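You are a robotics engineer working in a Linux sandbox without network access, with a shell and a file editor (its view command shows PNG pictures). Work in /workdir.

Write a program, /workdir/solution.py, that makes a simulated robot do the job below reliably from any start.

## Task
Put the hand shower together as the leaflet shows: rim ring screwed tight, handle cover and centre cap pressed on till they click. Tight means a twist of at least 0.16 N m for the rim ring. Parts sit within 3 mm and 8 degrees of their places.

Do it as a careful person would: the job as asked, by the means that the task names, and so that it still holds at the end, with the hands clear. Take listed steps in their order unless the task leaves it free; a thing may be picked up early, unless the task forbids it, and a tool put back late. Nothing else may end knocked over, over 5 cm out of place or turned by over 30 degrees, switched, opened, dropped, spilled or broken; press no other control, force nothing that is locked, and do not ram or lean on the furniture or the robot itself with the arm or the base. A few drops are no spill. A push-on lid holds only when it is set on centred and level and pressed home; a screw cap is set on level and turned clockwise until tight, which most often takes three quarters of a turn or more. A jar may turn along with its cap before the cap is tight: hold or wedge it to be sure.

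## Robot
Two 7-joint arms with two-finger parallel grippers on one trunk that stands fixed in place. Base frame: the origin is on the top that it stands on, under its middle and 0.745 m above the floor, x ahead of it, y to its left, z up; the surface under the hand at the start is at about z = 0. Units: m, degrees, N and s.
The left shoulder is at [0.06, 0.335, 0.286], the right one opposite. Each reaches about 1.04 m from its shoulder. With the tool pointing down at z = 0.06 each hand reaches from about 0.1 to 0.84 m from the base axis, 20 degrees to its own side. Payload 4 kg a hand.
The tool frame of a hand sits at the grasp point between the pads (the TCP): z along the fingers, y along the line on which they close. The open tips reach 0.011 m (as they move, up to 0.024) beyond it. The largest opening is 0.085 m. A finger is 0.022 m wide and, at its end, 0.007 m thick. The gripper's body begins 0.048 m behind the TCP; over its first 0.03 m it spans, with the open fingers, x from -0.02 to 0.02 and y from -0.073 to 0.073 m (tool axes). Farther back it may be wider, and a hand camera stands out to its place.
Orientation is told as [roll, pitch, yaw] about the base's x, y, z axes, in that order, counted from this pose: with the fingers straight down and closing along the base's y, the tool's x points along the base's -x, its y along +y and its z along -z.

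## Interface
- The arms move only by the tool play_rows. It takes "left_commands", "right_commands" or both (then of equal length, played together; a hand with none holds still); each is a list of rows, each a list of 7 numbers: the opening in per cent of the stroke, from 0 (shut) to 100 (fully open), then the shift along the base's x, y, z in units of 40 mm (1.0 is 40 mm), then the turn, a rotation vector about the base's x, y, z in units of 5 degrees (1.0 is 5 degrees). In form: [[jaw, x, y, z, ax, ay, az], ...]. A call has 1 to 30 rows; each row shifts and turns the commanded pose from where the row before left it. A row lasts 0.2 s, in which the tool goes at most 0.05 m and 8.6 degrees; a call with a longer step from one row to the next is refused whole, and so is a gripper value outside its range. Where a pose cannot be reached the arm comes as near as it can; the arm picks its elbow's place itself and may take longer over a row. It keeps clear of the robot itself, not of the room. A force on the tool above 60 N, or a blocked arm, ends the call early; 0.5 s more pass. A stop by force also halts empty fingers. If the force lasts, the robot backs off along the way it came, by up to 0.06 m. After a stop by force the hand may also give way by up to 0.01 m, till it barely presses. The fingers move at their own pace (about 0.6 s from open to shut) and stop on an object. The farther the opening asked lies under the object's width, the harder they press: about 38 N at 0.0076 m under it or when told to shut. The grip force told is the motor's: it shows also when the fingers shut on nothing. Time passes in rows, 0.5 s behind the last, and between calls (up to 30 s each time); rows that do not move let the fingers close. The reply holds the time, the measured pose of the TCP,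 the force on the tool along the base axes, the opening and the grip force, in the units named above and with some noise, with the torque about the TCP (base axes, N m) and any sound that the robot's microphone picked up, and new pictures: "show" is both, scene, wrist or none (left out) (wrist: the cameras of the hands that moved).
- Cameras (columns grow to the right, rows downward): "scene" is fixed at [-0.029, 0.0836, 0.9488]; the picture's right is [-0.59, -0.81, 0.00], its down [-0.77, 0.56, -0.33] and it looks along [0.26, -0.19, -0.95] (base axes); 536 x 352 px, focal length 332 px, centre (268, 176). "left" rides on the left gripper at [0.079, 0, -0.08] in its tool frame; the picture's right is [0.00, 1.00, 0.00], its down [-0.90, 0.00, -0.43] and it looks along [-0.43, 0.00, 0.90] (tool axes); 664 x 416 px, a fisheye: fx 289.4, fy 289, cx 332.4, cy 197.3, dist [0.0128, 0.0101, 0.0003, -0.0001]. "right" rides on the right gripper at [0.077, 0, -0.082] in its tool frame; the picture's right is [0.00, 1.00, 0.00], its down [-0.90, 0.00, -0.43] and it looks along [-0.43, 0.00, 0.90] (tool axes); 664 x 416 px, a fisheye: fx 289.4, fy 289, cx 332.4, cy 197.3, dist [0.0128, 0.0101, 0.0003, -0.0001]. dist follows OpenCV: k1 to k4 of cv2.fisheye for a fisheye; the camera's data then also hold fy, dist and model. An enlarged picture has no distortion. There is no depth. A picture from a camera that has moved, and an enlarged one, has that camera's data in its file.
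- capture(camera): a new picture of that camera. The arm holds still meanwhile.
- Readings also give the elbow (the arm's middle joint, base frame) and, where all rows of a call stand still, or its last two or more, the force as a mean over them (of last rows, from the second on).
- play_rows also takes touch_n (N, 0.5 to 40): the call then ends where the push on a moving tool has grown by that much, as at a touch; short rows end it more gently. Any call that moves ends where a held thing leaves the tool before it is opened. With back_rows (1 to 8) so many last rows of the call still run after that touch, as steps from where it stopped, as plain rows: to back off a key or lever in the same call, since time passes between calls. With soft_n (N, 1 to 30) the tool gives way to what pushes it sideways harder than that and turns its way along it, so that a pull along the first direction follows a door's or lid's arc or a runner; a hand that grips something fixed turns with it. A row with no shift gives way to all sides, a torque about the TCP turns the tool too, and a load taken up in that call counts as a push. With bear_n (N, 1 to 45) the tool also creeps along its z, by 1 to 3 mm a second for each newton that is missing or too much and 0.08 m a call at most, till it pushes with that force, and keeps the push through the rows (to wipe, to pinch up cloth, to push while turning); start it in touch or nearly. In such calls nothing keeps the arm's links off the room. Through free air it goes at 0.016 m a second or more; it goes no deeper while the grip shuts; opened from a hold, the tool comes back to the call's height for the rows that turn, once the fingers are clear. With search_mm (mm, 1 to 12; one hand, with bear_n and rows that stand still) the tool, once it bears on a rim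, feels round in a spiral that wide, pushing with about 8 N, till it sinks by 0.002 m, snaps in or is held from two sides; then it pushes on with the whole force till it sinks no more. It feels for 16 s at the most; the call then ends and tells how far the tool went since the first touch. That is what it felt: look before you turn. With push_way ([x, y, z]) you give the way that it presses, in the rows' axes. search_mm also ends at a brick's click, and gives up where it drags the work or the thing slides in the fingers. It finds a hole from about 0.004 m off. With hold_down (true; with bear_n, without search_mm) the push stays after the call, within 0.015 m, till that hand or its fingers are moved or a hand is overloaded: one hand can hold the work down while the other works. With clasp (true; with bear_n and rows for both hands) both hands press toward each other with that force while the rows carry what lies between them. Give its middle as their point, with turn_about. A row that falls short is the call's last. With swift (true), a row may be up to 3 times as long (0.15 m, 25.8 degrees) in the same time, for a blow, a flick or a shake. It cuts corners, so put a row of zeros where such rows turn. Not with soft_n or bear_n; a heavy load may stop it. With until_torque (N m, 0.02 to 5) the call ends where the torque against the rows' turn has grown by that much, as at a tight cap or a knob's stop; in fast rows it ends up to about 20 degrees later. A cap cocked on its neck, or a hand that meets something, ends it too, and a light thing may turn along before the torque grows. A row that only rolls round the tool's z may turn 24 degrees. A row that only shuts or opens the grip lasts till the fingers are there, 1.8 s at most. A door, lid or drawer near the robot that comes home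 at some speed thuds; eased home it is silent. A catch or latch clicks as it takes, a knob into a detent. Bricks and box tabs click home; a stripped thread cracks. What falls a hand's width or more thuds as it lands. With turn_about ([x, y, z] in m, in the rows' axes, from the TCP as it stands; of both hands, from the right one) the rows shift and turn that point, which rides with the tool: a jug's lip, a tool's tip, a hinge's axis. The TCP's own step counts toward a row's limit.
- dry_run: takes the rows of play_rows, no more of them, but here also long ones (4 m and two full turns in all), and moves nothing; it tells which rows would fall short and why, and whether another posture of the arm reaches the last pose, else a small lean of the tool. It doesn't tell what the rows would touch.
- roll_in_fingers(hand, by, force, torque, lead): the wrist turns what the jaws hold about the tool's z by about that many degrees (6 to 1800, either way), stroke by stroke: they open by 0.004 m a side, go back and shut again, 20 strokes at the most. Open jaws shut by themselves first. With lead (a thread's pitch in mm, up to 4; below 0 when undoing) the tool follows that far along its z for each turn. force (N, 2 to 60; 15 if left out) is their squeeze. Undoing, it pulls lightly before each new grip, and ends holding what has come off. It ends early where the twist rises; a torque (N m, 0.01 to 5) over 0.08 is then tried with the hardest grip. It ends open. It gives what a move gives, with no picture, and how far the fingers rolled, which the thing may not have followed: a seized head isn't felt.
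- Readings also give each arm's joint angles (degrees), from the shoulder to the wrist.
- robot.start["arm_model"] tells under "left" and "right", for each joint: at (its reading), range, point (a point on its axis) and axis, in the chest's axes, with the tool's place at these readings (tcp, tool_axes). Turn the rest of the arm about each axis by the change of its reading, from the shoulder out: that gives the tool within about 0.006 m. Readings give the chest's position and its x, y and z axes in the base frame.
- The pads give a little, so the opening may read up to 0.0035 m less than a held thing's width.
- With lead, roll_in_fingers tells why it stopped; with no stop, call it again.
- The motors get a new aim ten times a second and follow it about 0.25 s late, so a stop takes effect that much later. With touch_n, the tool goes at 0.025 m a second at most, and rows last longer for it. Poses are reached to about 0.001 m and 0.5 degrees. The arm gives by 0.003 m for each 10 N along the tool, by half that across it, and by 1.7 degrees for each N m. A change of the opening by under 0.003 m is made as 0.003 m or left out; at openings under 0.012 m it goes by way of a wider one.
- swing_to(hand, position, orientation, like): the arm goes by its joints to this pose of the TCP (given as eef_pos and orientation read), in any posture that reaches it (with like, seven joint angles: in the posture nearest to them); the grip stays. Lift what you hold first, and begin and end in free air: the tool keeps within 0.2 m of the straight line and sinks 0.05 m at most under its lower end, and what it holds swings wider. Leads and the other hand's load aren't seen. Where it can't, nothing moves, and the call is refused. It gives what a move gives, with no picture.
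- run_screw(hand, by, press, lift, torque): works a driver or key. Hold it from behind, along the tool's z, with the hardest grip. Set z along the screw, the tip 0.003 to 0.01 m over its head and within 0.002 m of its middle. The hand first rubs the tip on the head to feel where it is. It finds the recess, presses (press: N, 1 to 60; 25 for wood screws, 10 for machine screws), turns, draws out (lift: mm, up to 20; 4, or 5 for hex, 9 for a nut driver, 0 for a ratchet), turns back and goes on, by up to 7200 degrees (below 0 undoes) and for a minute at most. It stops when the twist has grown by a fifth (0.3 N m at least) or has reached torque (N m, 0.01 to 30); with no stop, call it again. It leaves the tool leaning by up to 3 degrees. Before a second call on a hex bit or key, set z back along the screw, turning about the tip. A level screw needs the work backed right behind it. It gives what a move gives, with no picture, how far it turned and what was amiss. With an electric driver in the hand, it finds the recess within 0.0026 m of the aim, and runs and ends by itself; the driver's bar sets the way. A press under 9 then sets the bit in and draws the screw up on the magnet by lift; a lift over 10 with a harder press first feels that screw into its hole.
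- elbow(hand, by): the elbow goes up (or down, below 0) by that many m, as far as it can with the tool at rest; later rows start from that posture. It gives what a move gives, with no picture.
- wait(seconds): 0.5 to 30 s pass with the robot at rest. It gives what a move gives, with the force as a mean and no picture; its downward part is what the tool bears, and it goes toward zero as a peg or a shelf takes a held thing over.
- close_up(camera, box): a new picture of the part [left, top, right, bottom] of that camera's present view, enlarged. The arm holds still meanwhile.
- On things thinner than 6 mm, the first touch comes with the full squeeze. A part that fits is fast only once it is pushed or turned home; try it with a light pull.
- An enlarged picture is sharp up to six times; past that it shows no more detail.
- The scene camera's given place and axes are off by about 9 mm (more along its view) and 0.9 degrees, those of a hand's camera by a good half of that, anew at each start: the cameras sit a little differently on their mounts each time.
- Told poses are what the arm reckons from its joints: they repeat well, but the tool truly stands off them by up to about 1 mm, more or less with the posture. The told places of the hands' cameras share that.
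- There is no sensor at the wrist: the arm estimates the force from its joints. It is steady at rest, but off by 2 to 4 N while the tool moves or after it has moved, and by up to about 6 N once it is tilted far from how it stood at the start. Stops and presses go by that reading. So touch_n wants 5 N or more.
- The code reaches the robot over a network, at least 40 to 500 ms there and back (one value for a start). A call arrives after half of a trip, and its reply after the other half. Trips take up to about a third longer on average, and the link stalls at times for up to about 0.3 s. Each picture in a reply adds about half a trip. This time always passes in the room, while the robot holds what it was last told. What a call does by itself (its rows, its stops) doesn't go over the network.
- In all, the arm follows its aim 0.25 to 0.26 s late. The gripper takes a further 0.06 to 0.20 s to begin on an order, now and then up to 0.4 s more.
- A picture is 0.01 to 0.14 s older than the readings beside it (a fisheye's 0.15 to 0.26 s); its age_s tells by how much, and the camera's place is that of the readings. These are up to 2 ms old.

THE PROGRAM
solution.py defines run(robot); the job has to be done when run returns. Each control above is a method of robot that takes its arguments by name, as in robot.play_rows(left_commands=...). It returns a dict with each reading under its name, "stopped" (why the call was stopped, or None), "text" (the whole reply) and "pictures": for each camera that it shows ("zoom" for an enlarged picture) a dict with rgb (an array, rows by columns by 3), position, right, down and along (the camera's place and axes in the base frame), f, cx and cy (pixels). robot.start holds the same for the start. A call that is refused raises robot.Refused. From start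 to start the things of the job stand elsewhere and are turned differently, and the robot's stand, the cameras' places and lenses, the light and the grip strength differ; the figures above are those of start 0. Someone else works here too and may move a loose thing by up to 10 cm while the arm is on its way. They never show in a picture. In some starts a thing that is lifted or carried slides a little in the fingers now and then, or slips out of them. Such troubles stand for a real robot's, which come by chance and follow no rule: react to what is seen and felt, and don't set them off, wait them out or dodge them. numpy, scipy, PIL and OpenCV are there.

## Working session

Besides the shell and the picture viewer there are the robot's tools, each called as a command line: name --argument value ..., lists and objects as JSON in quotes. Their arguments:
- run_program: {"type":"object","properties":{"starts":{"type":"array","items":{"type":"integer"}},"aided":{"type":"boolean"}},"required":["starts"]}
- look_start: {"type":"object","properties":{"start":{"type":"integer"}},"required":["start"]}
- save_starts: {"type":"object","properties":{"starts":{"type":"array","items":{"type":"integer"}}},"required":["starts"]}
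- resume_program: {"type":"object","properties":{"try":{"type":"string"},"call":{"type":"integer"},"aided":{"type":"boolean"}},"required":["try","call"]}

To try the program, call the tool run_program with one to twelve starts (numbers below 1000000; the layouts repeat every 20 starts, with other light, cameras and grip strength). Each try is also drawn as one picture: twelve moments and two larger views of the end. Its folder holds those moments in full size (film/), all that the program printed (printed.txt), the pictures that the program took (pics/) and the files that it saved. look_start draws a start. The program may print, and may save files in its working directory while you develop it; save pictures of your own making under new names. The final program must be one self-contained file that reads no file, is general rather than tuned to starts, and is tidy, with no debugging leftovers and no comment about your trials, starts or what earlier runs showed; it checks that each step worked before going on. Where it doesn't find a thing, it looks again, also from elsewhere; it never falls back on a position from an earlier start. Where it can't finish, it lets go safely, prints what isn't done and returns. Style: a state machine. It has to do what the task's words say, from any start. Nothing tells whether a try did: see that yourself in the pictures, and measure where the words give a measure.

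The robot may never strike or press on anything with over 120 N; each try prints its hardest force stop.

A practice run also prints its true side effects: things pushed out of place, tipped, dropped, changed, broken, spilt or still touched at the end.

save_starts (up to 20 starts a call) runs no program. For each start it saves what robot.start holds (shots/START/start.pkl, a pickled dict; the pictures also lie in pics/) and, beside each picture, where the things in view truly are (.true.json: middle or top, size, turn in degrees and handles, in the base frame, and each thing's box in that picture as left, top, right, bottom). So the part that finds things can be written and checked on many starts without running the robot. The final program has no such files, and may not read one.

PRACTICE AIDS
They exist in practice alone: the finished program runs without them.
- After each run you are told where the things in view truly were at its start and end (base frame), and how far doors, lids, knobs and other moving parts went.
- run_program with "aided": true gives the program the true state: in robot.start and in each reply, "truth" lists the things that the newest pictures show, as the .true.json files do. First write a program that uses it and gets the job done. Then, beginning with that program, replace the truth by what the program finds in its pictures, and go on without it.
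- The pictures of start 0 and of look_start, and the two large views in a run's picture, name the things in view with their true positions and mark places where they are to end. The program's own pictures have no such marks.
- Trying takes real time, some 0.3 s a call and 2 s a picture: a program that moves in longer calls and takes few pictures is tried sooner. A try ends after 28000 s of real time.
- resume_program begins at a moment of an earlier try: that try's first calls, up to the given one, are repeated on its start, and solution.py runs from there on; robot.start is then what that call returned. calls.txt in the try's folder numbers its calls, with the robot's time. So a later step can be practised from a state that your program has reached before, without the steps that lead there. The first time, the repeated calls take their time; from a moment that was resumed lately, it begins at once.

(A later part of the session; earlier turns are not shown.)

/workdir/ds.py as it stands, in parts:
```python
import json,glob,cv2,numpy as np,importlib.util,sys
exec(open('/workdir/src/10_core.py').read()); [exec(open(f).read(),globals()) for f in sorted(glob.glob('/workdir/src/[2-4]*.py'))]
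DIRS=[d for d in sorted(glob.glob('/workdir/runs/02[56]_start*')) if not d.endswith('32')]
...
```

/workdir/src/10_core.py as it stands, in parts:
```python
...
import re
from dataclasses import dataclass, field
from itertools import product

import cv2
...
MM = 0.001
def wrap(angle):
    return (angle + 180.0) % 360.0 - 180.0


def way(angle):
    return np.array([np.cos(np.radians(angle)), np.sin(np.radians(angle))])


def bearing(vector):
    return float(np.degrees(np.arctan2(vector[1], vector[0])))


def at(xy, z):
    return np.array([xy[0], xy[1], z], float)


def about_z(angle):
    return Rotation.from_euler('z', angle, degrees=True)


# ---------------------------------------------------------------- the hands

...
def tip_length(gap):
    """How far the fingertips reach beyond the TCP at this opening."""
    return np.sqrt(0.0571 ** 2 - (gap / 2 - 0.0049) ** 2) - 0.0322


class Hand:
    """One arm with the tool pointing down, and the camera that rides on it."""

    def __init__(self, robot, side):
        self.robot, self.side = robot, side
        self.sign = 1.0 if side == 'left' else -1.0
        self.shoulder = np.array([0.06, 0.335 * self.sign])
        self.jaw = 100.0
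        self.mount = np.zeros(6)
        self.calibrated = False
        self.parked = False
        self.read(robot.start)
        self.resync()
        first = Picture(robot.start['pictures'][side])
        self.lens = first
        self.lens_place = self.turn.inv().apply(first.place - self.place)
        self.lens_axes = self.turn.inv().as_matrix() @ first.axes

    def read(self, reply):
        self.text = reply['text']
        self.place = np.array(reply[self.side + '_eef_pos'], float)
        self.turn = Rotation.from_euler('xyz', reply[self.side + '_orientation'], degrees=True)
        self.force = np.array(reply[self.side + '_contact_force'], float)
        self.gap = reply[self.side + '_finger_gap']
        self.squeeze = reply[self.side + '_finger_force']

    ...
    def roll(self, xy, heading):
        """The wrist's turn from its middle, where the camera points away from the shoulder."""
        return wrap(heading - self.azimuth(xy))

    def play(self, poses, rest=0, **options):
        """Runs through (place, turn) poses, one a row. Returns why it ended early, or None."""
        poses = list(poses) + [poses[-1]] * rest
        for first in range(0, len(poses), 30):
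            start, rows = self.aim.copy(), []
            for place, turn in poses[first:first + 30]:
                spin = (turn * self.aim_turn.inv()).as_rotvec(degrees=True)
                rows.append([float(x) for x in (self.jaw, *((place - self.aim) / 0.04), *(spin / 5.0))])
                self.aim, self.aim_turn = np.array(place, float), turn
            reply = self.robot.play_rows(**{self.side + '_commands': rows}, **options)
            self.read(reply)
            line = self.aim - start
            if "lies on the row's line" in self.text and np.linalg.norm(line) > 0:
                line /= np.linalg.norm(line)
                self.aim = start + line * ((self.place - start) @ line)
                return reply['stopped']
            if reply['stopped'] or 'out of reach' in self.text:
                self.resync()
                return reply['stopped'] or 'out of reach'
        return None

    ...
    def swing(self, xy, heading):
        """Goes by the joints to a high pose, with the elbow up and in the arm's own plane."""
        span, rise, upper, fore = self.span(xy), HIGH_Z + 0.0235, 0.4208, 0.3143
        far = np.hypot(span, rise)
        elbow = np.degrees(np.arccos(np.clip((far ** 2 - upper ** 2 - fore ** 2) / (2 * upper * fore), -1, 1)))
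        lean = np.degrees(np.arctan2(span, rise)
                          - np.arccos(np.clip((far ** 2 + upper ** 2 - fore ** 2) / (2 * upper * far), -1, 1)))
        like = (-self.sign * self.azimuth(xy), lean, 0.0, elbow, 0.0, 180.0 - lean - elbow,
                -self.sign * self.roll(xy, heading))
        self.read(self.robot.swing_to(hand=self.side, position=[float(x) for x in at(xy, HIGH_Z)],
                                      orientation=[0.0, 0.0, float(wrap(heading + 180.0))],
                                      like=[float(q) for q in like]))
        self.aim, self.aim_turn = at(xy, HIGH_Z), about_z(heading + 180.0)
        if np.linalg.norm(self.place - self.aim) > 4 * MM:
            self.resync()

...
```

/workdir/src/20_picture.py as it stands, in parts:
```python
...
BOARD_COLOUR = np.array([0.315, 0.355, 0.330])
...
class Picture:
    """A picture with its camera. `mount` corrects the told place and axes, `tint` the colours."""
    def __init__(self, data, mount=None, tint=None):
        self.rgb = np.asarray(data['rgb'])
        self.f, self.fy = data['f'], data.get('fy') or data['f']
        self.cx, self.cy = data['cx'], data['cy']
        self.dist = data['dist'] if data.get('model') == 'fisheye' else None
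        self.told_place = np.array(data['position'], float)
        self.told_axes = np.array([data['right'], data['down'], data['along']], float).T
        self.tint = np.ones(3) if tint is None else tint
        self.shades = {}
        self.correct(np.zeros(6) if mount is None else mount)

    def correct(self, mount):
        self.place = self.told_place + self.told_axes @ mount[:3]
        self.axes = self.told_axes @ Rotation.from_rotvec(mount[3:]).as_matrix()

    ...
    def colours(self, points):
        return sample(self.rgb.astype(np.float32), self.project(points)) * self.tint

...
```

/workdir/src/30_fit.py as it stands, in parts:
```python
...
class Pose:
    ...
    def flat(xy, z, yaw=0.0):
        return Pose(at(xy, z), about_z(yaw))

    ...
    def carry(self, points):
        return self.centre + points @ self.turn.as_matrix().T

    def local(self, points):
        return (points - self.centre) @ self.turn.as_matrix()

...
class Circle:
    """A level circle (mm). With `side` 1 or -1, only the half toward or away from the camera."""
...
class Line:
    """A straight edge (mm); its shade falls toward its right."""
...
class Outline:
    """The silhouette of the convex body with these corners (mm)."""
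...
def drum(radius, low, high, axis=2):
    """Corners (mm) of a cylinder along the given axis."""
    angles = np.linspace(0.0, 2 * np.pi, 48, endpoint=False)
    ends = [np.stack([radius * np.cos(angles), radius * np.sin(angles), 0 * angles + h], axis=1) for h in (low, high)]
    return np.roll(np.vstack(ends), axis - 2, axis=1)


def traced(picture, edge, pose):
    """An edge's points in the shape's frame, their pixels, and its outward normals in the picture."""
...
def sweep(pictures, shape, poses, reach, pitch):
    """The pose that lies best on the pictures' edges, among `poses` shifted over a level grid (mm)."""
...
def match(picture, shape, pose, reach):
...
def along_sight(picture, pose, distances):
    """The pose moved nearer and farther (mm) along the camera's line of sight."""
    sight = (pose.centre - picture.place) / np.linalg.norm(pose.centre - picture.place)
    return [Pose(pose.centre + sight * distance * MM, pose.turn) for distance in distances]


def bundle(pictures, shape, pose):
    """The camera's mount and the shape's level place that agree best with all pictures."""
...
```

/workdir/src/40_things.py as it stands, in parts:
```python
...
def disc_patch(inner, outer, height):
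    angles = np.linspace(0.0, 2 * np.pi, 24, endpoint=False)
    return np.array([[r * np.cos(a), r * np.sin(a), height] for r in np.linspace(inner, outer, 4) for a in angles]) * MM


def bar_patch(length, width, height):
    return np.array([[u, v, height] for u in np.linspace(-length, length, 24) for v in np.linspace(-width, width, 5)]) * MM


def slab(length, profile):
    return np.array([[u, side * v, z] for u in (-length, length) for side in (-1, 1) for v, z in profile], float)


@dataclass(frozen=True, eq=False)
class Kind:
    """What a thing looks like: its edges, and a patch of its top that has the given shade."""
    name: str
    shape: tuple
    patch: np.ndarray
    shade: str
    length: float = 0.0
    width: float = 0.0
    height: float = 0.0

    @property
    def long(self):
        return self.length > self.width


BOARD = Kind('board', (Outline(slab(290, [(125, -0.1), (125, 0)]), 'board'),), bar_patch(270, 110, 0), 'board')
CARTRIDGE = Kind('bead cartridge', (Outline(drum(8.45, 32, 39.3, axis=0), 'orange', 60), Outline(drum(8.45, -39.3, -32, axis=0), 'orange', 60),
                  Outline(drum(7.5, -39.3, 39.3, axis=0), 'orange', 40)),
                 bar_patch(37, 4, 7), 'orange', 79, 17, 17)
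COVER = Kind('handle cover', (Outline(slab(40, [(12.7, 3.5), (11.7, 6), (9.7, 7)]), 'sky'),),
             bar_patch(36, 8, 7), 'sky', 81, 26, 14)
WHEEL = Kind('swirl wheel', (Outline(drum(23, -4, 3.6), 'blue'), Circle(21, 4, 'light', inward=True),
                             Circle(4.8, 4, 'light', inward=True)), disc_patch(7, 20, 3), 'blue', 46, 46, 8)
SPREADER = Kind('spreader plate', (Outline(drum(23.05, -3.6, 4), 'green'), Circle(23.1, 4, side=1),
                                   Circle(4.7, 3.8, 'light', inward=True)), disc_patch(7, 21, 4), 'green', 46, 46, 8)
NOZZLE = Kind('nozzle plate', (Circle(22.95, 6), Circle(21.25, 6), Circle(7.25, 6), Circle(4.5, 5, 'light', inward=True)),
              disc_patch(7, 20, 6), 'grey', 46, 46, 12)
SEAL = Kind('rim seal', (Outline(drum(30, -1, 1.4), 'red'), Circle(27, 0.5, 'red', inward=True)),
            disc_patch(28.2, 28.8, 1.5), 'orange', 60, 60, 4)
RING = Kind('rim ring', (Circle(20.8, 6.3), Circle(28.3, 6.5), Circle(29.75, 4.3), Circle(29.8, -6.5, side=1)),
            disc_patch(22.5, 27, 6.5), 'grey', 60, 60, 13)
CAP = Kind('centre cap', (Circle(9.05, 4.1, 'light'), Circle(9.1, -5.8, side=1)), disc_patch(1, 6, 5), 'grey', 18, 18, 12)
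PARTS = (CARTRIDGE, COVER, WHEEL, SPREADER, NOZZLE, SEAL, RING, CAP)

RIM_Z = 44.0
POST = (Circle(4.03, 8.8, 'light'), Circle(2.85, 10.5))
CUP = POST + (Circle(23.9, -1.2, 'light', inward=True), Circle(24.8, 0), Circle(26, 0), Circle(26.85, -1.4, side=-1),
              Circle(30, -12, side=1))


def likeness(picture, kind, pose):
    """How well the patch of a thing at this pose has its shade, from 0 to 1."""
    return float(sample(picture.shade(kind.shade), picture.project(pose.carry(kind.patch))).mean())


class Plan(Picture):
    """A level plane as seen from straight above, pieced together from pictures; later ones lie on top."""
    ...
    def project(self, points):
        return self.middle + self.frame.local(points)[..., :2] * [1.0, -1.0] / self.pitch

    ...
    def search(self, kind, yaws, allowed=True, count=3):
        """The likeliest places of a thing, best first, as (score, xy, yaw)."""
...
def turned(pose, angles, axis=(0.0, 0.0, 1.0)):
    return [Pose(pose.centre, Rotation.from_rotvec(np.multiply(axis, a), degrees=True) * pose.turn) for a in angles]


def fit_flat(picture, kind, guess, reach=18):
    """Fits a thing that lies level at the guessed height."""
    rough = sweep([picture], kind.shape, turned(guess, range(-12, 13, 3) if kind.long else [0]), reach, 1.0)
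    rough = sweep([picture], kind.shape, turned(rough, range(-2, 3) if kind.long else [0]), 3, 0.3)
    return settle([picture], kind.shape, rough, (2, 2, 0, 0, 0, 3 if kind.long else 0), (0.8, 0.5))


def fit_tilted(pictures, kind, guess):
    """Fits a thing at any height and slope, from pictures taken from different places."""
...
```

```bash
cd /workdir && python3 - <<'E'
s=open('src/10_core.py').read()
head=s[:s.index("# ---------------------------------------------------------------- the hands")].rstrip()+"\n"
head=head.replace("from dataclasses import dataclass, field\n","from dataclasses import dataclass\nfrom enum import Enum, auto\n")
open('src/10_core.py','w').write(head)
E
cat > src/50_hand.py <<'E'


# ---------------------------------------------------------------- the hands

STROKE = 85.3 * MM
REACH = (0.243, 0.715)
HIGH_Z = 0.36
TRAVEL_Z = 0.105
TOUCH = 6.0


def tip_length(gap):
    """How far the fingertips reach beyond the TCP at this opening."""
    return np.sqrt(0.0571 ** 2 - (gap / 2 - 0.0049) ** 2) - 0.0322


def facing(heading):
    """The tool's turn with the fingers down and the camera toward this heading."""
    return about_z(heading) * Rotation.from_euler('x', 180, degrees=True)


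class Hand:
    """One arm with the tool pointing down, and the camera that rides on it."""

    def __init__(self, robot, side):
        self.robot, self.side = robot, side
        self.sign = 1.0 if side == 'left' else -1.0
        self.shoulder = np.array([0.06, 0.335 * self.sign])
        self.jaw = 100.0
        self.snapped = False
        self.parked = False
        self.mount, self.tint = None, None
        self.read(robot.start)
        self.resync()
        self.lens = Picture(robot.start['pictures'][side])
        self.eye = self.tool.local(self.lens.place)
        self.eye_axes = self.tool.turn.inv().as_matrix() @ self.lens.axes

    def read(self, reply):
        self.text = reply['text']
        self.place = np.array(reply[self.side + '_eef_pos'], float)
        told = Rotation.from_euler('xyz', reply[self.side + '_orientation'], degrees=True)
        self.turn = told * about_z(180.0)
        self.tool = Pose(self.place, self.turn)
        self.push = reply[self.side + '_contact_force'][2]
        self.gap = reply[self.side + '_finger_gap']
        self.snapped = self.snapped or bool(re.search(r'heard:.*(snap|click)', self.text))

    def resync(self):
        self.aim, self.aim_turn = self.place.copy(), self.turn

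    @property
    def heading(self):
        return self.tool.yaw

    @property
    def tips(self):
        return self.place[2] - tip_length(self.gap)

    def span(self, xy):
        return float(np.linalg.norm(xy[:2] - self.shoulder))

    def azimuth(self, xy):
        return bearing(xy[:2] - self.shoulder)

    def roll(self, xy, heading):
        """The wrist's turn from its middle, where the camera points away from the shoulder."""
        return wrap(heading - self.azimuth(xy))

    def within(self, xy, near=REACH[0], far=REACH[1]):
        """The nearest place that lies in this band around the shoulder."""
        return self.shoulder + np.clip(self.span(xy), near, far) * way(self.azimuth(xy))

    def play(self, poses, **options):
        """Runs through (place, turn) poses, one a row. Returns why it ended early, or None."""
        for first in range(0, len(poses), 30):
            start, rows = self.aim.copy(), []
            for place, turn in poses[first:first + 30]:
                spin = (turn * self.aim_turn.inv()).as_rotvec(degrees=True)
                rows.append([float(x) for x in (self.jaw, *((place - self.aim) / 0.04), *(spin / 5.0))])
                self.aim, self.aim_turn = np.array(place, float), turn
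            reply = self.robot.play_rows(**{self.side + '_commands': rows}, **options)
            self.read(reply)
            line = self.aim - start
            if "lies on the row's line" in self.text and np.linalg.norm(line) > 0:
                line /= np.linalg.norm(line)
                self.aim = start + line * ((self.place - start) @ line)
                return reply['stopped']
            if reply['stopped'] or 'out of reach' in self.text:
                self.resync()
                return reply['stopped'] or 'out of reach'
        return None

    def move(self, xy=None, z=None, heading=None, gap=None, step=0.035, rest=0, **options):
        """A straight move that stays clear of the shoulder; the wrist turns the way that keeps it off its limit."""
        goal = at(self.aim if xy is None else xy, self.aim[2] if z is None else z)
        if gap is not None:
            self.jaw = float(np.clip(100.0 * gap / STROKE, 0.0, 100.0))
        now = Pose(self.aim, self.aim_turn).yaw
        swing = 0.0
        if heading is not None:
            swing = (wrap(self.azimuth(goal) - self.azimuth(self.aim))
                     + self.roll(goal, heading) - self.roll(self.aim, now))
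        count = int(max(1, np.ceil(np.linalg.norm(goal - self.aim) / step), np.ceil(abs(swing) / 8.0)))
        nearest = min(self.span(self.aim), self.span(goal), REACH[0] + 0.02)
        poses = []
        for share in np.arange(1, count + 1) / count:
            place = self.aim + (goal - self.aim) * share
            poses.append((at(self.within(place, nearest, np.inf), place[2]), about_z(now + swing * share)))
        return self.play(poses + poses[-1:] * rest, **options)

    def arrive(self, xy, z):
        """A short move, repeated with the remaining miss added until the hand is over the place."""
        stop = self.move(xy, z, step=0.012, rest=1)
        for _ in range(4):
            miss = xy - self.place[:2]
            if stop or np.linalg.norm(miss) < 0.25 * MM:
                break
            stop = self.move(self.aim[:2] + miss, rest=1)
        return stop

    def lower(self, z, step=1.5 * MM):
        """Goes down to this height, or till it touches. Returns whether it touched."""
        return bool(self.move(z=z, step=step, touch_n=TOUCH))

    def grip(self, gap):
        return self.move(gap=gap, rest=3)

    def swing(self, xy, heading):
        """Goes by the joints to a high pose, with the elbow up and in the arm's own plane."""
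        span, rise, upper, fore = self.span(xy), HIGH_Z + 0.0235, 0.4208, 0.3143
        far = np.hypot(span, rise)
        elbow = np.degrees(np.arccos(np.clip((far ** 2 - upper ** 2 - fore ** 2) / (2 * upper * fore), -1, 1)))
        lean = np.degrees(np.arctan2(span, rise)
                          - np.arccos(np.clip((far ** 2 + upper ** 2 - fore ** 2) / (2 * upper * far), -1, 1)))
        like = (-self.sign * self.azimuth(xy), lean, 0.0, elbow, 0.0, 180.0 - lean - elbow,
                -self.sign * self.roll(xy, heading))
        self.read(self.robot.swing_to(hand=self.side, position=[float(x) for x in at(xy, HIGH_Z)],
                                      orientation=[0.0, 0.0, float(wrap(heading + 180.0))],
                                      like=[float(q) for q in like]))
        self.aim, self.aim_turn = at(xy, HIGH_Z), about_z(heading)
        if np.linalg.norm(self.place - self.aim) > 4 * MM:
            self.resync()
        self.parked = False

    def park(self):
        if not self.parked:
            self.move(self.within(self.aim, far=0.6), HIGH_Z)
            outward = 50.0 * self.sign
            self.swing(self.shoulder + 0.32 * way(outward), outward)
            self.parked = True

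    def view(self, centre=None, radius=None):
        """A picture of the whole view, or an enlarged one of a ball in the room."""
        if centre is None:
            return Picture(self.robot.capture(camera=self.side)['pictures'][self.side], self.mount, self.tint)
        lens = self.lens
        lens.told_place, lens.told_axes = self.tool.carry(self.eye), self.turn.as_matrix() @ self.eye_axes
        lens.correct(self.mount)
        middle = lens.project(centre)
        half = max(lens.f * np.arctan(radius / np.linalg.norm(centre - lens.place)), 40.0)
        size = np.array(lens.rgb.shape[1::-1])
        low = np.clip(middle - half, 0, size - 60)
        high = np.clip(middle + half, low + 60, size)
        reply = self.robot.close_up(camera=self.side, box=[int(x) for x in (*low, *high)])
        return Picture(reply['pictures']['zoom'], self.mount, self.tint)
E
python3 - <<'E'
s=open('/workdir/src/50_hand.py').read()
a=s.index("def facing("); b=s.index("class Hand:")
s=s[:a]+s[b:]
s=s.replace('''    """One arm with the tool pointing down, and the camera that rides on it."""''','''    """One arm with the tool pointing down. Its `tool` frame has x toward the camera and z up."""''')
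open('/workdir/src/50_hand.py','w').write(s)
s=open('/workdir/src/20_picture.py').read()
s=s.replace("self.correct(np.zeros(6) if mount is None else mount)","self.correct(mount)").replace("""    def correct(self, mount):
""","""    def correct(self, mount):
        mount = np.zeros(6) if mount is None else mount
""")
open('/workdir/src/20_picture.py','w').write(s)

s=open('/workdir/src/40_things.py').read()
a=s.index("@dataclass(frozen=True, eq=False)\nclass Kind"); b=s.index("def likeness")
s=s[:a]+'''@dataclass(frozen=True, eq=False)
class Kind:
    """A thing: how it looks, how it is held and where it belongs. Heights are those of its middle."""
    name: str
    shape: tuple            # its edges
    patch: np.ndarray       # points of its top ...
    shade: str              # ... which have this shade
    sure: float = 0.0       # the share of its edges that a good fit finds
    size: tuple = (0, 0, 0)
    depth: float = 0.0      # how far below its middle the fingertips go
    entry: float = 0.0      # the height at which it can first meet the body
    entered: float = 0.0    # below this it has found its way in
    seat: float = 0.0

    @property
    def long(self):
        return self.size[0] > self.size[1]


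BOARD = Kind('board', (Outline(slab(290, [(125, -0.1), (125, 0)]), 'board'),), bar_patch(270, 110, 0), 'board')
CARTRIDGE = Kind(
    'bead cartridge',
    (Outline(drum(8.45, 32, 39.3, axis=0), 'orange', 60), Outline(drum(8.45, -39.3, -32, axis=0), 'orange', 60),
     Outline(drum(7.5, -39.3, 39.3, axis=0), 'orange', 40)),
    bar_patch(37, 4, 7), 'orange', sure=0.45, size=(79, 17, 17), depth=4.0, entry=44.0, entered=29.0, seat=24.5)
COVER = Kind(
    'handle cover', (Outline(slab(40, [(12.7, 3.5), (11.7, 6), (9.7, 7)]), 'sky'),),
    bar_patch(36, 8, 7), 'sky', sure=0.7, size=(81, 26, 14), depth=4.0, entry=42.5, entered=33.0, seat=30.0)
WHEEL = Kind(
    'swirl wheel',
    (Outline(drum(23, -4, 3.6), 'blue'), Circle(21, 4, 'light', inward=True), Circle(4.8, 4, 'light', inward=True)),
    disc_patch(7, 20, 3), 'blue', sure=0.6, size=(46, 46, 8), depth=1.2, entry=58.5, entered=51.0, seat=22.0)
SPREADER = Kind(
    'spreader plate',
    (Outline(drum(23.05, -3.6, 4), 'green'), Circle(23.1, 4, side=1), Circle(4.7, 3.8, 'light', inward=True)),
    disc_patch(7, 21, 4), 'green', sure=0.7, size=(46, 46, 8), depth=1.2, entry=58.5, entered=51.0, seat=30.0)
NOZZLE = Kind(
    'nozzle plate', (Circle(22.95, 6), Circle(21.25, 6), Circle(7.25, 6), Circle(4.5, 5, 'light', inward=True)),
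    disc_patch(7, 20, 6), 'grey', sure=0.7, size=(46, 46, 12), depth=3.0, entry=60.5, entered=53.0, seat=40.0)
SEAL = Kind(
    'rim seal', (Outline(drum(30, -1, 1.4), 'red'), Circle(27, 0.5, 'red', inward=True)),
    disc_patch(28.2, 28.8, 1.5), 'orange', sure=0.6, size=(59, 59, 4), depth=3.5, entry=50.0, entered=51.0, seat=34.0)
RING = Kind(
    'rim ring', (Circle(20.8, 6.3), Circle(28.3, 6.5), Circle(29.75, 4.3), Circle(29.8, -6.5, side=1)),
    disc_patch(22.5, 27, 6.5), 'grey', sure=0.65, size=(60, 60, 13), depth=3.0, entry=52.5, entered=49.0, seat=43.0)
CAP = Kind(
    'centre cap', (Circle(9.05, 4.1, 'light'), Circle(9.1, -5.8, side=1)),
    disc_patch(1, 6, 5), 'grey', sure=0.8, size=(18, 18, 12), depth=3.0, entry=60.5, entered=56.0, seat=53.0)
PARTS = (CARTRIDGE, COVER, WHEEL, SPREADER, NOZZLE, SEAL, RING, CAP)

# The body's frame lies in the middle of the cup's rim, with the board's axes.
BOARD_TOP, RIM_TOP, WALL_TOP, SEAL_ON_STAND = 12 * MM, 44 * MM, 22 * MM, 22 * MM
CUP_ON_BOARD, STAND_ON_BOARD, CHANNEL_ON_BODY = (-35, -20), (-225, -45), (97, 0)
SEAL_WALL_RADIUS, SEAL_WALL = 27.1 * MM, 4.5 * MM
POST = (Circle(4.03, 8.8, 'light'), Circle(2.85, 10.5))
OPEN_CUP = POST + (Circle(23.9, -1.2, 'light', inward=True), Circle(24.8, 0), Circle(26, 0),
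                   Circle(26.85, -1.4, side=-1), Circle(30, -12, side=1))
RINGED_CUP = POST + (Circle(20.8, 5.3), Circle(28.3, 5.5), Circle(29.75, 3.3))
CHANNEL = tuple(Line((-36, side * v, 0), (36, side * v, 0)) for side in (-1, 1) for v in (9.8, 12.9))


'''+s[b:]
open('/workdir/src/40_things.py','w').write(s)
E
cat > src/60_plan.py <<'E'


# ---------------------------------------------------------------- choosing grasps

def stones(pose, start, end, radius, top):
    """Upright round obstacles as rows of (x, y, radius, top), along a line (mm) in the pose's frame."""
    count = 1 + int(np.hypot(*np.subtract(end, start)) / max(radius / 2, 4))
    return [(*pose.xy(*place), radius * MM, top * MM) for place in np.linspace(start, end, count)]


def fixtures(board):
    """The body with its pegs, the seal's stand, the cradle, the board's edge, the leaflet and the robot's columns."""
    body = Pose.flat(board.xy(*CUP_ON_BOARD), 0.0, board.yaw)
    posts = [(body, (0, 0), 31, 50), (body, (0, 0), 5, 55), (board, STAND_ON_BOARD, 28.7, 22)]
    posts += [(body, (u, side * v), 4.5, 29) for u, v in ((-21.5, 28), (21.5, 28), (143, 19)) for side in (-1, 1)]
    posts += [(board, (u, v), 3, 20) for u in (181, 248.6) for v in (54.5, 75.5)]
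    posts += [(Pose.flat((0.0, 0.0), 0.0), place, 55, 1000) for place in ((0, 0), (60, 335), (60, -335))]
    found = [stone for pose, place, radius, top in posts for stone in stones(pose, place, place, radius, top)]
    found += stones(body, (30, 0), (152, 0), 14, 37)
    for side in (-1, 1):
        found += stones(board, (-280, 115 * side), (280, 115 * side), 10, 12)
        found += stones(board, (280 * side, -115), (280 * side, 115), 10, 12)
    for height in range(20, 180, 20):
        found += stones(board, (-215, 162 + height / 2), (215, 162 + height / 2), 25, height + 10)
    return found


def footprint(kind, pose):
    length, width, height = kind.size
    half = (length - width) / 2
    return stones(pose, (-half, 0), (half, 0), width / 2 + (2 if kind.long else 0), pose.centre[2] / MM + height / 2)


@dataclass
class Grasp:
    xy: np.ndarray
    heading: float
    tips: float
    width: float
    cost: float = 0.0
    hand: Hand = None

    @property
    def opening(self):
        return self.width + (11.5 if self.width < 10 * MM else 9) * MM

    def clearance(self, obstacles):
        """The least room between the open hand and the obstacles that are high enough to meet it."""
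        inner, outer = self.width / 2 / MM + 1.5, self.opening / 2 / MM
        boxes = np.array([(-11, 11, inner, outer + 7, 0), (-12, 12, inner, outer + 15, 7), (-20, 20, inner, outer + 33, 27),
                          (-40, 40, 0, 73, 66), (0, 105, 0, 40, 73)]) * MM
        offset = obstacles[:, :2] - self.xy
        along, across = offset @ way(self.heading), np.abs(offset @ way(self.heading + 90))
        room = np.inf
        for back, front, near, far, height in boxes:
            distance = np.hypot(along - np.clip(along, back, front), across - np.clip(across, near, far))
            room = min(room, (distance - obstacles[:, 2])[obstacles[:, 3] > self.tips + height].min(initial=np.inf))
        return room


def grasps(kind, pose, pinch):
    """The ways to take a thing: by its wall, across its length, or across a level diameter."""
    xy, width, tips = pose.centre[:2], kind.size[1] * MM, pose.centre[2] - kind.depth * MM
    if pinch:
        return [Grasp(xy + side * SEAL_WALL_RADIUS * way(heading + 90), heading, pose.centre[2] - 2.3 * MM, SEAL_WALL)
                for heading in range(0, 360, 15) for side in (-1, 1)]
    if kind.long:
        axis = pose.turn.apply([MM, 0.0, 0.0])
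        found = [Grasp(xy + shift * axis[:2], pose.yaw + turn, tips + shift * axis[2], width, (shift / 10) ** 2)
                 for turn in (0, 180) for shift in range(-21, 22, 7)]
    elif pose.tilt > 10:
        downhill = bearing(pose.up)
        return [Grasp(xy + 3 * MM * way(downhill), downhill + turn + skew, min(tips, pose.centre[2] - 3 * MM), width,
                      (skew / 6) ** 2) for turn in (0, 180) for skew in (-12, 0, 12)]
    else:
        found = [Grasp(xy, heading, tips, width) for heading in range(0, 360, 10)]
    if kind.size[2] > 10 and kind is not CARTRIDGE:
        found += [Grasp(g.xy, g.heading, g.tips + 5.8 * MM, width, g.cost + 6) for g in found]
    return found


def strain(hand, xy, heading):
    """How awkward a pose is for the arm; infinite where it is out of reach."""
    span, roll = hand.span(xy), abs(hand.roll(xy, heading))
    if not REACH[0] <= span <= REACH[1] or roll > 160:
        return np.inf
    return (max(0.27 - span, 0.0, span - 0.68) / 0.015) ** 2 + (roll / 90) ** 2 + (max(roll - 120, 0.0) / 10) ** 2


def crowding(room):
    return (max(7 * MM - room, 0.0) / (2 * MM)) ** 2 + (30.0 if room < 0 else 0.0)
E
cat > src/70_job.py <<'E'


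# ---------------------------------------------------------------- the job

class State(Enum):
    FIND_BOARD = auto()
    SURVEY = auto()
    APPROACH = auto()
    PICK = auto()
    SET_ASIDE = auto()
    ALIGN = auto()
    INSERT = auto()
    TIGHTEN = auto()
    PRESS = auto()
    CHECK = auto()
    RECOVER = auto()
    FINISH = auto()


class Trouble(Exception):
    """A step did not go as it should."""


TROUBLE_LIMIT = 14
VISIT_LIMIT = 150


class Job:
    """One method for each state; each returns the state that follows."""

    def __init__(self, robot):
        self.robot = robot
        self.hands = [Hand(robot, 'left'), Hand(robot, 'right')]
        self.hand = self.hands[0]
        self.todo = list(PARTS)
        self.body = None        # the cup's rim, with the board's axes
        self.seat = None        # where the present part belongs
        self.lying = {}         # where each loose part was last seen
        self.grasp = None
        self.held = None        # the held part's pose in the tool's frame
        self.held_gap = 0.0
        self.looks = 0
        self.begin_part()

    def begin_part(self):
        self.visits = self.troubles = self.misses = 0
        self.refuted = []       # places where the part was thought to lie and didn't
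        self.blocked = []       # grasps that didn't work
        self.taken = []         # places where something stood in the way

    def run(self):
        state = State.FIND_BOARD
        while state is not State.FINISH:
            self.visits += 1
            try:
                state = getattr(self, state.name.lower())()
            except (Trouble, self.robot.Refused) as trouble:
                print(f'{self.kind.name}: {trouble}')
                self.troubles += 1
                state = State.RECOVER
            if self.troubles > TROUBLE_LIMIT or self.visits > VISIT_LIMIT:
                state = State.FINISH
        self.finish()

    # -- what is known

    @property
    def kind(self):
        return self.todo[0]

    @property
    def board(self):
        return Pose.flat(self.body.xy(*np.negative(CUP_ON_BOARD)), 0.0, self.body.yaw)

    @property
    def cup_shape(self):
        return OPEN_CUP if RING in self.todo else RINGED_CUP

    def seat_xy(self):
        return self.body.xy(*CHANNEL_ON_BODY) if self.kind.long else self.body.centre[:2]

    def seat_heading(self, hand, xy):
        """Along the handle for long parts; for round ones near the present heading, with the wrist at ease."""
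        if self.kind.long:
            return min((self.body.yaw, self.body.yaw + 180), key=lambda heading: abs(hand.roll(xy, heading)))
        return hand.azimuth(xy) + float(np.clip(hand.roll(xy, hand.heading), -45, 45))

    def seat_strain(self, hand):
        return strain(hand, self.seat_xy(), self.seat_heading(hand, self.seat_xy()))

    def obstacles(self):
        others = [stone for kind, pose in self.lying.items() if kind is not self.kind for stone in footprint(kind, pose)]
        return np.array(fixtures(self.board) + others + self.taken)

    def rests(self, xy):
        """The heights at which the present part's middle may rest level at this place."""
        if self.kind is SEAL and np.linalg.norm(xy - self.board.xy(*STAND_ON_BOARD)) < 15 * MM:
            return [SEAL_ON_STAND]
        outside = (np.abs(self.board.local(at(xy, 0.0))[:2]) - [0.29, 0.125]).max()
        floors = [BOARD_TOP] * bool(outside < 12 * MM) + [0.0] * bool(outside > -5 * MM)
        return [floor + self.kind.size[2] * MM / 2 for floor in floors]

    def holding(self):
        return self.held is not None and self.hand.gap > min(self.held_gap - 6 * MM, 0.5 * self.held_gap) > 0 or (
            self.held is not None and abs(self.hand.gap - self.held_gap) < 2 * MM)

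    # -- moving

    def go(self, *place, **options):
        """A move through free air that has to arrive, with the held part still there."""
        for _ in range(3):
            stop = self.hand.move(*place, **options)
            self.confirm_hold()
            if stop is None:
                return
            if 'left the tool' not in stop:
                break
        raise Trouble(f'the move ended early ({stop})')

    def confirm_hold(self):
        if self.held is not None and not self.holding():
            self.held = None
            raise Trouble('it slipped out of the fingers')

    def rise(self, gap=None):
        if gap is not None:
            self.hand.grip(gap)
        self.go(z=max(TRAVEL_Z, self.hand.aim[2]), step=0.02)

    def look_from(self, xy, z, heading, **options):
        """Brings the hand to rest as near to this viewpoint as the arm allows."""
        far = min(REACH[1], np.sqrt(0.72 ** 2 - (z + 0.03) ** 2))
        self.go(self.hand.within(xy, REACH[0] + 0.01, far), z, heading, rest=2, **options)

    def use(self, hand):
        """Makes this the working hand, with the other one out of the way and its camera calibrated."""
        if hand is not self.hand or hand.parked:
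            self.hand.park()
            self.hand = hand
            hand.swing(hand.within(self.body.centre, far=0.6), hand.azimuth(self.body.centre))
        if hand.mount is None:
            self.calibrate()

    def calibrate(self):
        """Finds the camera's true place on the hand from views of the cup with the wrist turned."""
        hand, shape, cup = self.hand, self.cup_shape, self.body
        ahead = hand.azimuth(cup.centre)
        self.look_from(cup.centre[:2] - 0.06 * way(ahead), 0.19, ahead, gap=STROKE)
        pictures = [hand.view(cup.centre, 0.075)]
        board = np.median(pictures[0].colours(cup.carry(disc_patch(42, 60, -32))) / pictures[0].tint, axis=0)
        hand.tint = BOARD_COLOUR / (board / board.sum())
        cup = sweep(pictures, shape, along_sight(pictures[0], cup, (-10, 0, 10)), 40, 1.2)
        sight = cup.centre - pictures[0].place
        cup = Pose(cup.centre + sight * (RIM_TOP - cup.centre[2]) / sight[2], cup.turn)
        for roll in (-85, 0, 85):
            self.look_from(cup.centre[:2], 0.09, ahead + roll)
            pictures.append(hand.view(cup.centre, 0.05))
        mount, sighting = bundle(pictures, shape, cup)
        if sighting.support < 0.5:
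            self.body = None
            raise Trouble('the shower body is not where the board has it')
        hand.mount, self.body = mount, sighting.pose

    # -- the states

    def find_board(self):
        """Looks for the board from high up, and then for the body on it."""
        hand = self.hand
        for other in self.hands:
            if not other.parked:
                other.move(other.within(other.aim, far=0.6), HIGH_Z)
        next(other for other in self.hands if other is not hand).park()
        for place, heading in (((0.30, -0.05), 20.0), ((0.36, 0.12), 0.0), ((0.33, -0.16), -20.0)):
            hand.swing(hand.within(np.array(place) * [1.0, hand.sign], far=0.6), heading * hand.sign)
            hand.move(rest=2)
            picture = hand.view()
            plan = Plan([picture], Pose.flat((0.35, 0.0), BOARD_TOP), (0.55, 0.65), 5 * MM)
            score, xy, yaw = plan.search(BOARD, np.arange(0.0, 180.0, 3.0), count=1)[0]
            if score > 0.25:
                yaw += 180.0 * (way(yaw + 90) @ xy < 0)
                board = settle([picture], BOARD.shape, Pose.flat(xy, BOARD_TOP, yaw), (10, 10, 0, 0, 0, 3), (10, 5, 3)).pose
                self.body = Pose.flat(board.xy(*CUP_ON_BOARD), RIM_TOP, board.yaw)
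                self.calibrate()
                return State.SURVEY if self.held is None else State.ALIGN
        raise Trouble('the board is not in view')

    def survey(self):
        """Looks down on the whole board for the loose parts, from another place each time that one is missed."""
        self.use(self.hand)
        board, kind = self.board, self.kind
        u, v, z = ((0, -50, 0.30), (-130, -90, 0.27), (130, -90, 0.27), (0, 20, 0.34))[self.looks % 4]
        self.look_from(board.xy(u, v), z, board.yaw + 90, gap=STROKE)
        plan = Plan([self.hand.view()], Pose.flat(board.centre, 0.02, board.yaw), (0.44, 0.3), MM)
        on_board = board.local(plan.points)
        allowed = (on_board[..., 1] < 0.15) | (np.abs(on_board[..., 0]) > 0.25)
        off_cup = np.linalg.norm(plan.points[..., :2] - self.body.centre[:2], axis=2) > 22 * MM
        self.lying = {}
        for part in self.todo:
            where = allowed & off_cup
            for xy in self.refuted * (part is kind):
                where &= np.linalg.norm(plan.points[..., :2] - xy, axis=2) > 15 * MM
            score, xy, yaw = plan.search(part, board.yaw + np.arange(0.0, 180.0, 7.5) if part.long else [0.0], where, 1)[0]
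            if score > (0.45 if part.shade == 'grey' else 0.18):
                self.lying[part] = Pose.flat(xy, BOARD_TOP + part.size[2] * MM / 2, yaw)
        if kind not in self.lying:
            self.looks += 1
            raise Trouble('it is not in view')
        return State.APPROACH

    def choose_grasp(self, pose):
        kind, obstacles = self.kind, self.obstacles()
        pinch = kind is SEAL and pose.tilt < 5 and pose.centre[2] < BOARD_TOP + 4 * MM
        best = None
        for grasp in grasps(kind, pose, pinch):
            room = Grasp(grasp.xy, grasp.heading, max(grasp.tips, (pose.tilt > 10) * 13 * MM), grasp.width).clearance(obstacles)
            for hand in self.hands:
                cost = grasp.cost + crowding(room) + strain(hand, grasp.xy, grasp.heading) + min(self.seat_strain(hand), 15.0)
                cost += (wrap(grasp.heading - hand.heading) / 120) ** 2 if hand is self.hand else 5.0
                cost += sum(20.0 for old in self.blocked if old.hand is hand and np.linalg.norm(old.xy - grasp.xy) < 12 * MM
                            and abs(wrap(old.heading - grasp.heading)) < 25)
                if cost < (best.cost if best else np.inf):
                    best = Grasp(grasp.xy, grasp.heading, grasp.tips, grasp.width, cost, hand)
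        if best is None:
            raise Trouble('it lies out of reach')
        return best

    def inspect(self, guess):
        """The part's pose, from where the hand is and, unless it lies level, from a second place. None if it isn't there."""
        hand, kind = self.hand, self.kind
        picture = hand.view(guess.centre, kind.size[0] * MM / 2 + 0.028)
        level = max((fit_flat(picture, kind, Pose.flat(guess.centre, z, guess.yaw)) for z in self.rests(guess.centre[:2])),
                    key=lambda sighting: sighting.support)
        seen = likeness(picture, kind, level.pose)
        if level.support >= kind.sure and seen > 0.5:
            return level.pose
        if seen < 0.25:
            return None
        inward = self.body.centre[:2] - hand.aim[:2]
        aside = way(hand.heading + 90) * np.sign(way(hand.heading + 90) @ inward + 1e-9)
        self.look_from(hand.aim[:2] + 0.05 * aside - 0.02 * way(hand.heading), TRAVEL_Z + 0.01, hand.heading)
        second = hand.view(level.pose.centre, kind.size[0] * MM / 2 + 0.03)
        tilted = fit_tilted([picture, second], kind, level.pose)
        return tilted.pose if tilted.support >= 0.7 * kind.sure and likeness(second, kind, tilted.pose) > 0.5 else None

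    def approach(self):
        """Goes over the part with the hand that suits it, and looks at it closely."""
        kind = self.kind
        if kind not in self.lying:
            return State.SURVEY
        guess = self.lying[kind]
        grasp = self.choose_grasp(guess)
        self.use(grasp.hand)
        self.blocked.append(grasp)
        self.go(grasp.hand.within(guess.centre), TRAVEL_Z, grasp.heading, gap=STROKE, rest=2)
        self.blocked.pop()
        pose = self.inspect(guess)
        if pose is None:
            self.refuted.append(self.lying.pop(kind).centre[:2])
            raise Trouble('it is not where it was seen')
        self.lying[kind] = pose
        self.grasp = self.choose_grasp(pose)
        same_view = self.grasp.hand is grasp.hand and np.linalg.norm((pose.centre - guess.centre)[:2]) < 15 * MM
        return State.PICK if same_view else State.APPROACH

    def pick(self):
        hand, kind, grasp, pose = self.hand, self.kind, self.grasp, self.lying[self.kind]
        pinch, tilted = grasp.width == SEAL_WALL, pose.tilt > 10
        self.blocked.append(grasp)
        self.go(grasp.xy, TRAVEL_Z, grasp.heading, gap=grasp.opening)
        hand.arrive(grasp.xy, max(pose.centre[2] + 14 * MM, 32 * MM) + tip_length(grasp.opening))
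        level = grasp.tips + tip_length(grasp.width)
        if hand.lower(level - 3 * MM * pinch, 2 * MM) and hand.place[2] > level:
            if hand.tips > max(grasp.tips, BOARD_TOP * tilted) + 3 * MM:
                raise Trouble('the fingers met something on their way down')
            hand.move(z=hand.aim[2] + tip_length(grasp.width) - tip_length(grasp.opening))
        hand.grip(0.0)
        squashes = kind is SEAL and not pinch
        if not (hand.gap > 0.02 if squashes else abs(hand.gap - grasp.width) < min(4 * MM, grasp.width / 2)):
            raise Trouble('the fingers did not close on it')
        self.blocked.pop()
        middle = hand.tool.local(pose.centre)
        middle[1] = np.sign(middle[1]) * SEAL_WALL_RADIUS * pinch
        self.held = Pose(middle, hand.turn.inv() * pose.turn if pose.tilt > 4 else Rotation.identity())
        self.held_gap = 27 * MM if squashes else hand.gap
        self.refuted = []
        del self.lying[kind]
        self.go(z=hand.aim[2] + 27 * MM, step=0.03 if squashes else 0.01, rest=1)
        self.rise()
        fit_to_go = pose.tilt <= 4 and not squashes and np.isfinite(self.seat_strain(hand))
        return State.ALIGN if fit_to_go else State.SET_ASIDE

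    def free_spot(self):
        """A clear place on the board for this hand, and also for one that reaches the seat."""
        hand, board, obstacles = self.hand, self.board, self.obstacles()
        standing = obstacles[obstacles[:, 3] > BOARD_TOP + MM]
        radius = max(self.kind.size[0] * MM / 2, 0.042 * (self.kind is SEAL), 0.025)
        placer = min(self.hands, key=lambda other: self.seat_strain(other) + 5.0 * (other is not hand))
        options = []
        for u, v in product(range(-260, 261, 10), range(-100, 101, 10)):
            xy = board.xy(u, v)
            room = min((np.linalg.norm(standing[:, :2] - xy, axis=1) - standing[:, 2]).min(),
                       0.3 - abs(u) * MM, 0.135 - abs(v) * MM) - radius
            cost = crowding(room - 18 * MM) + 10 * np.linalg.norm(xy - hand.place[:2])
            cost += sum(4 * strain(other, xy, other.azimuth(xy)) for other in (hand, placer))
            options.append((cost, xy))
        return min(options, key=lambda option: option[0])[1]

    def set_aside(self):
        """Lays the held part level on a clear place of the board, to be taken anew."""
        hand, kind, held = self.hand, self.kind, self.held
        spot, obstacles = self.free_spot(), self.obstacles()
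        width = kind.size[1] * MM if self.held_gap > 10 * MM else SEAL_WALL

        def placed(heading):
            return Grasp(spot - about_z(heading).apply(held.centre)[:2], heading, BOARD_TOP + MM, width)

        grasp = min(map(placed, range(0, 360, 15)), key=lambda g: crowding(g.clearance(obstacles)) + 3 * sum(
            min(strain(other, g.xy, g.heading), 1.0 + 99.0 * (other is hand)) for other in self.hands))
        self.go(grasp.xy, TRAVEL_Z, grasp.heading)
        sag = kind.size[0] * MM / 2 * np.sin(np.radians(held.tilt)) + kind.size[2] * MM / 2
        level = BOARD_TOP + max(sag - held.centre[2], tip_length(hand.gap))
        self.go(z=level + 22 * MM, step=0.015)
        hand.lower(level - 8 * MM, 2 * MM)
        if hand.place[2] > level + 7 * MM:
            self.taken += stones(Pose.flat(spot, 0.0), (0, 0), (0, 0), 20, 30)
            raise Trouble('the place for it is taken')
        self.held = None
        self.lying[kind] = Pose.flat(spot, BOARD_TOP + kind.size[2] * MM / 2, grasp.heading)
        self.rise(grasp.opening)
        return State.APPROACH

    def find_seat(self, heading):
        """Looks past the held part at the place where it belongs."""
        hand, kind = self.hand, self.kind
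        self.look_from(self.seat_xy() - (0.072 if kind.long else 0.055) * way(heading), TRAVEL_Z, heading)
        if kind.long:
            guess = Pose.flat(self.seat_xy(), WALL_TOP, self.body.yaw)
            picture = hand.view(guess.centre, 0.058)
            rough = sweep([picture], CHANNEL, turned(guess, np.arange(-2, 2.1, 0.5)), 5, 0.3)
            rough = Pose(guess.carry(guess.local(rough.centre) * [0.0, 1.0, 0.0]), rough.turn)
            sighting = settle([picture], CHANNEL, rough, (0, 1, 0, 0, 0, 1), (0.7, 0.5), guess.turn)
        else:
            picture = hand.view(self.body.centre, 0.042)
            rough = sweep([picture], self.cup_shape, [self.body], 8, 0.3)
            sighting = settle([picture], self.cup_shape, rough, (1, 1, 0, 0, 0, 0), (0.5, 0.4))
        if sighting.support < 0.4:
            self.body = None
            raise Trouble('the shower body is not where it was')
        self.body = Pose(self.body.centre, sighting.pose.turn) if kind.long else sighting.pose
        self.seat = Pose(at(sighting.pose.centre, kind.seat * MM), sighting.pose.turn)

    def feel_held(self):
        """Measures how the part sits in the fingers. Returns whether it is level and held deep enough."""
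        hand, kind = self.hand, self.kind
        guess = Pose(hand.tool.carry(self.held.centre), hand.turn)
        picture = hand.view(guess.centre, kind.size[0] * MM / 2 + 0.012)
        slopes = turned(guess, (0, -8, 8, -16, 16), hand.turn.apply([0.0, 1.0, 0.0]))
        rough = sweep([picture], kind.shape, [p for s in slopes for p in along_sight(picture, s, (0, -3, 3, 6, 9))], 8, 0.8)
        free = settle([picture], kind.shape, rough, (2, 2, 3, 3 * (kind is SEAL), 6, 2 * kind.long), frame=hand.turn)
        if free.support < 0.6 * kind.sure:
            return False
        pose = free.pose
        sight = pose.centre - picture.place
        drop = guess.centre[2] - pose.centre[2]
        if abs(drop) < 2 * MM and pose.tilt < 3:
            pose = Pose.flat(pose.centre + 0.5 * sight * drop / sight[2], pose.centre[2] + 0.5 * drop, pose.yaw)
            pose = settle([picture], kind.shape, pose, (1, 1, 0, 0, 0, kind.long), (0.6, 0.5)).pose
        self.held = Pose(hand.tool.local(pose.centre), hand.turn.inv() * pose.turn)
        return pose.tilt < (3.5 if kind.long else 5) and pose.centre[2] + kind.size[2] * MM / 2 > hand.tips + 2 * MM

    def align(self):
        """Carries the part to the body, and measures both."""
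        hand = self.hand
        self.find_seat(self.seat_heading(hand, self.seat_xy()))
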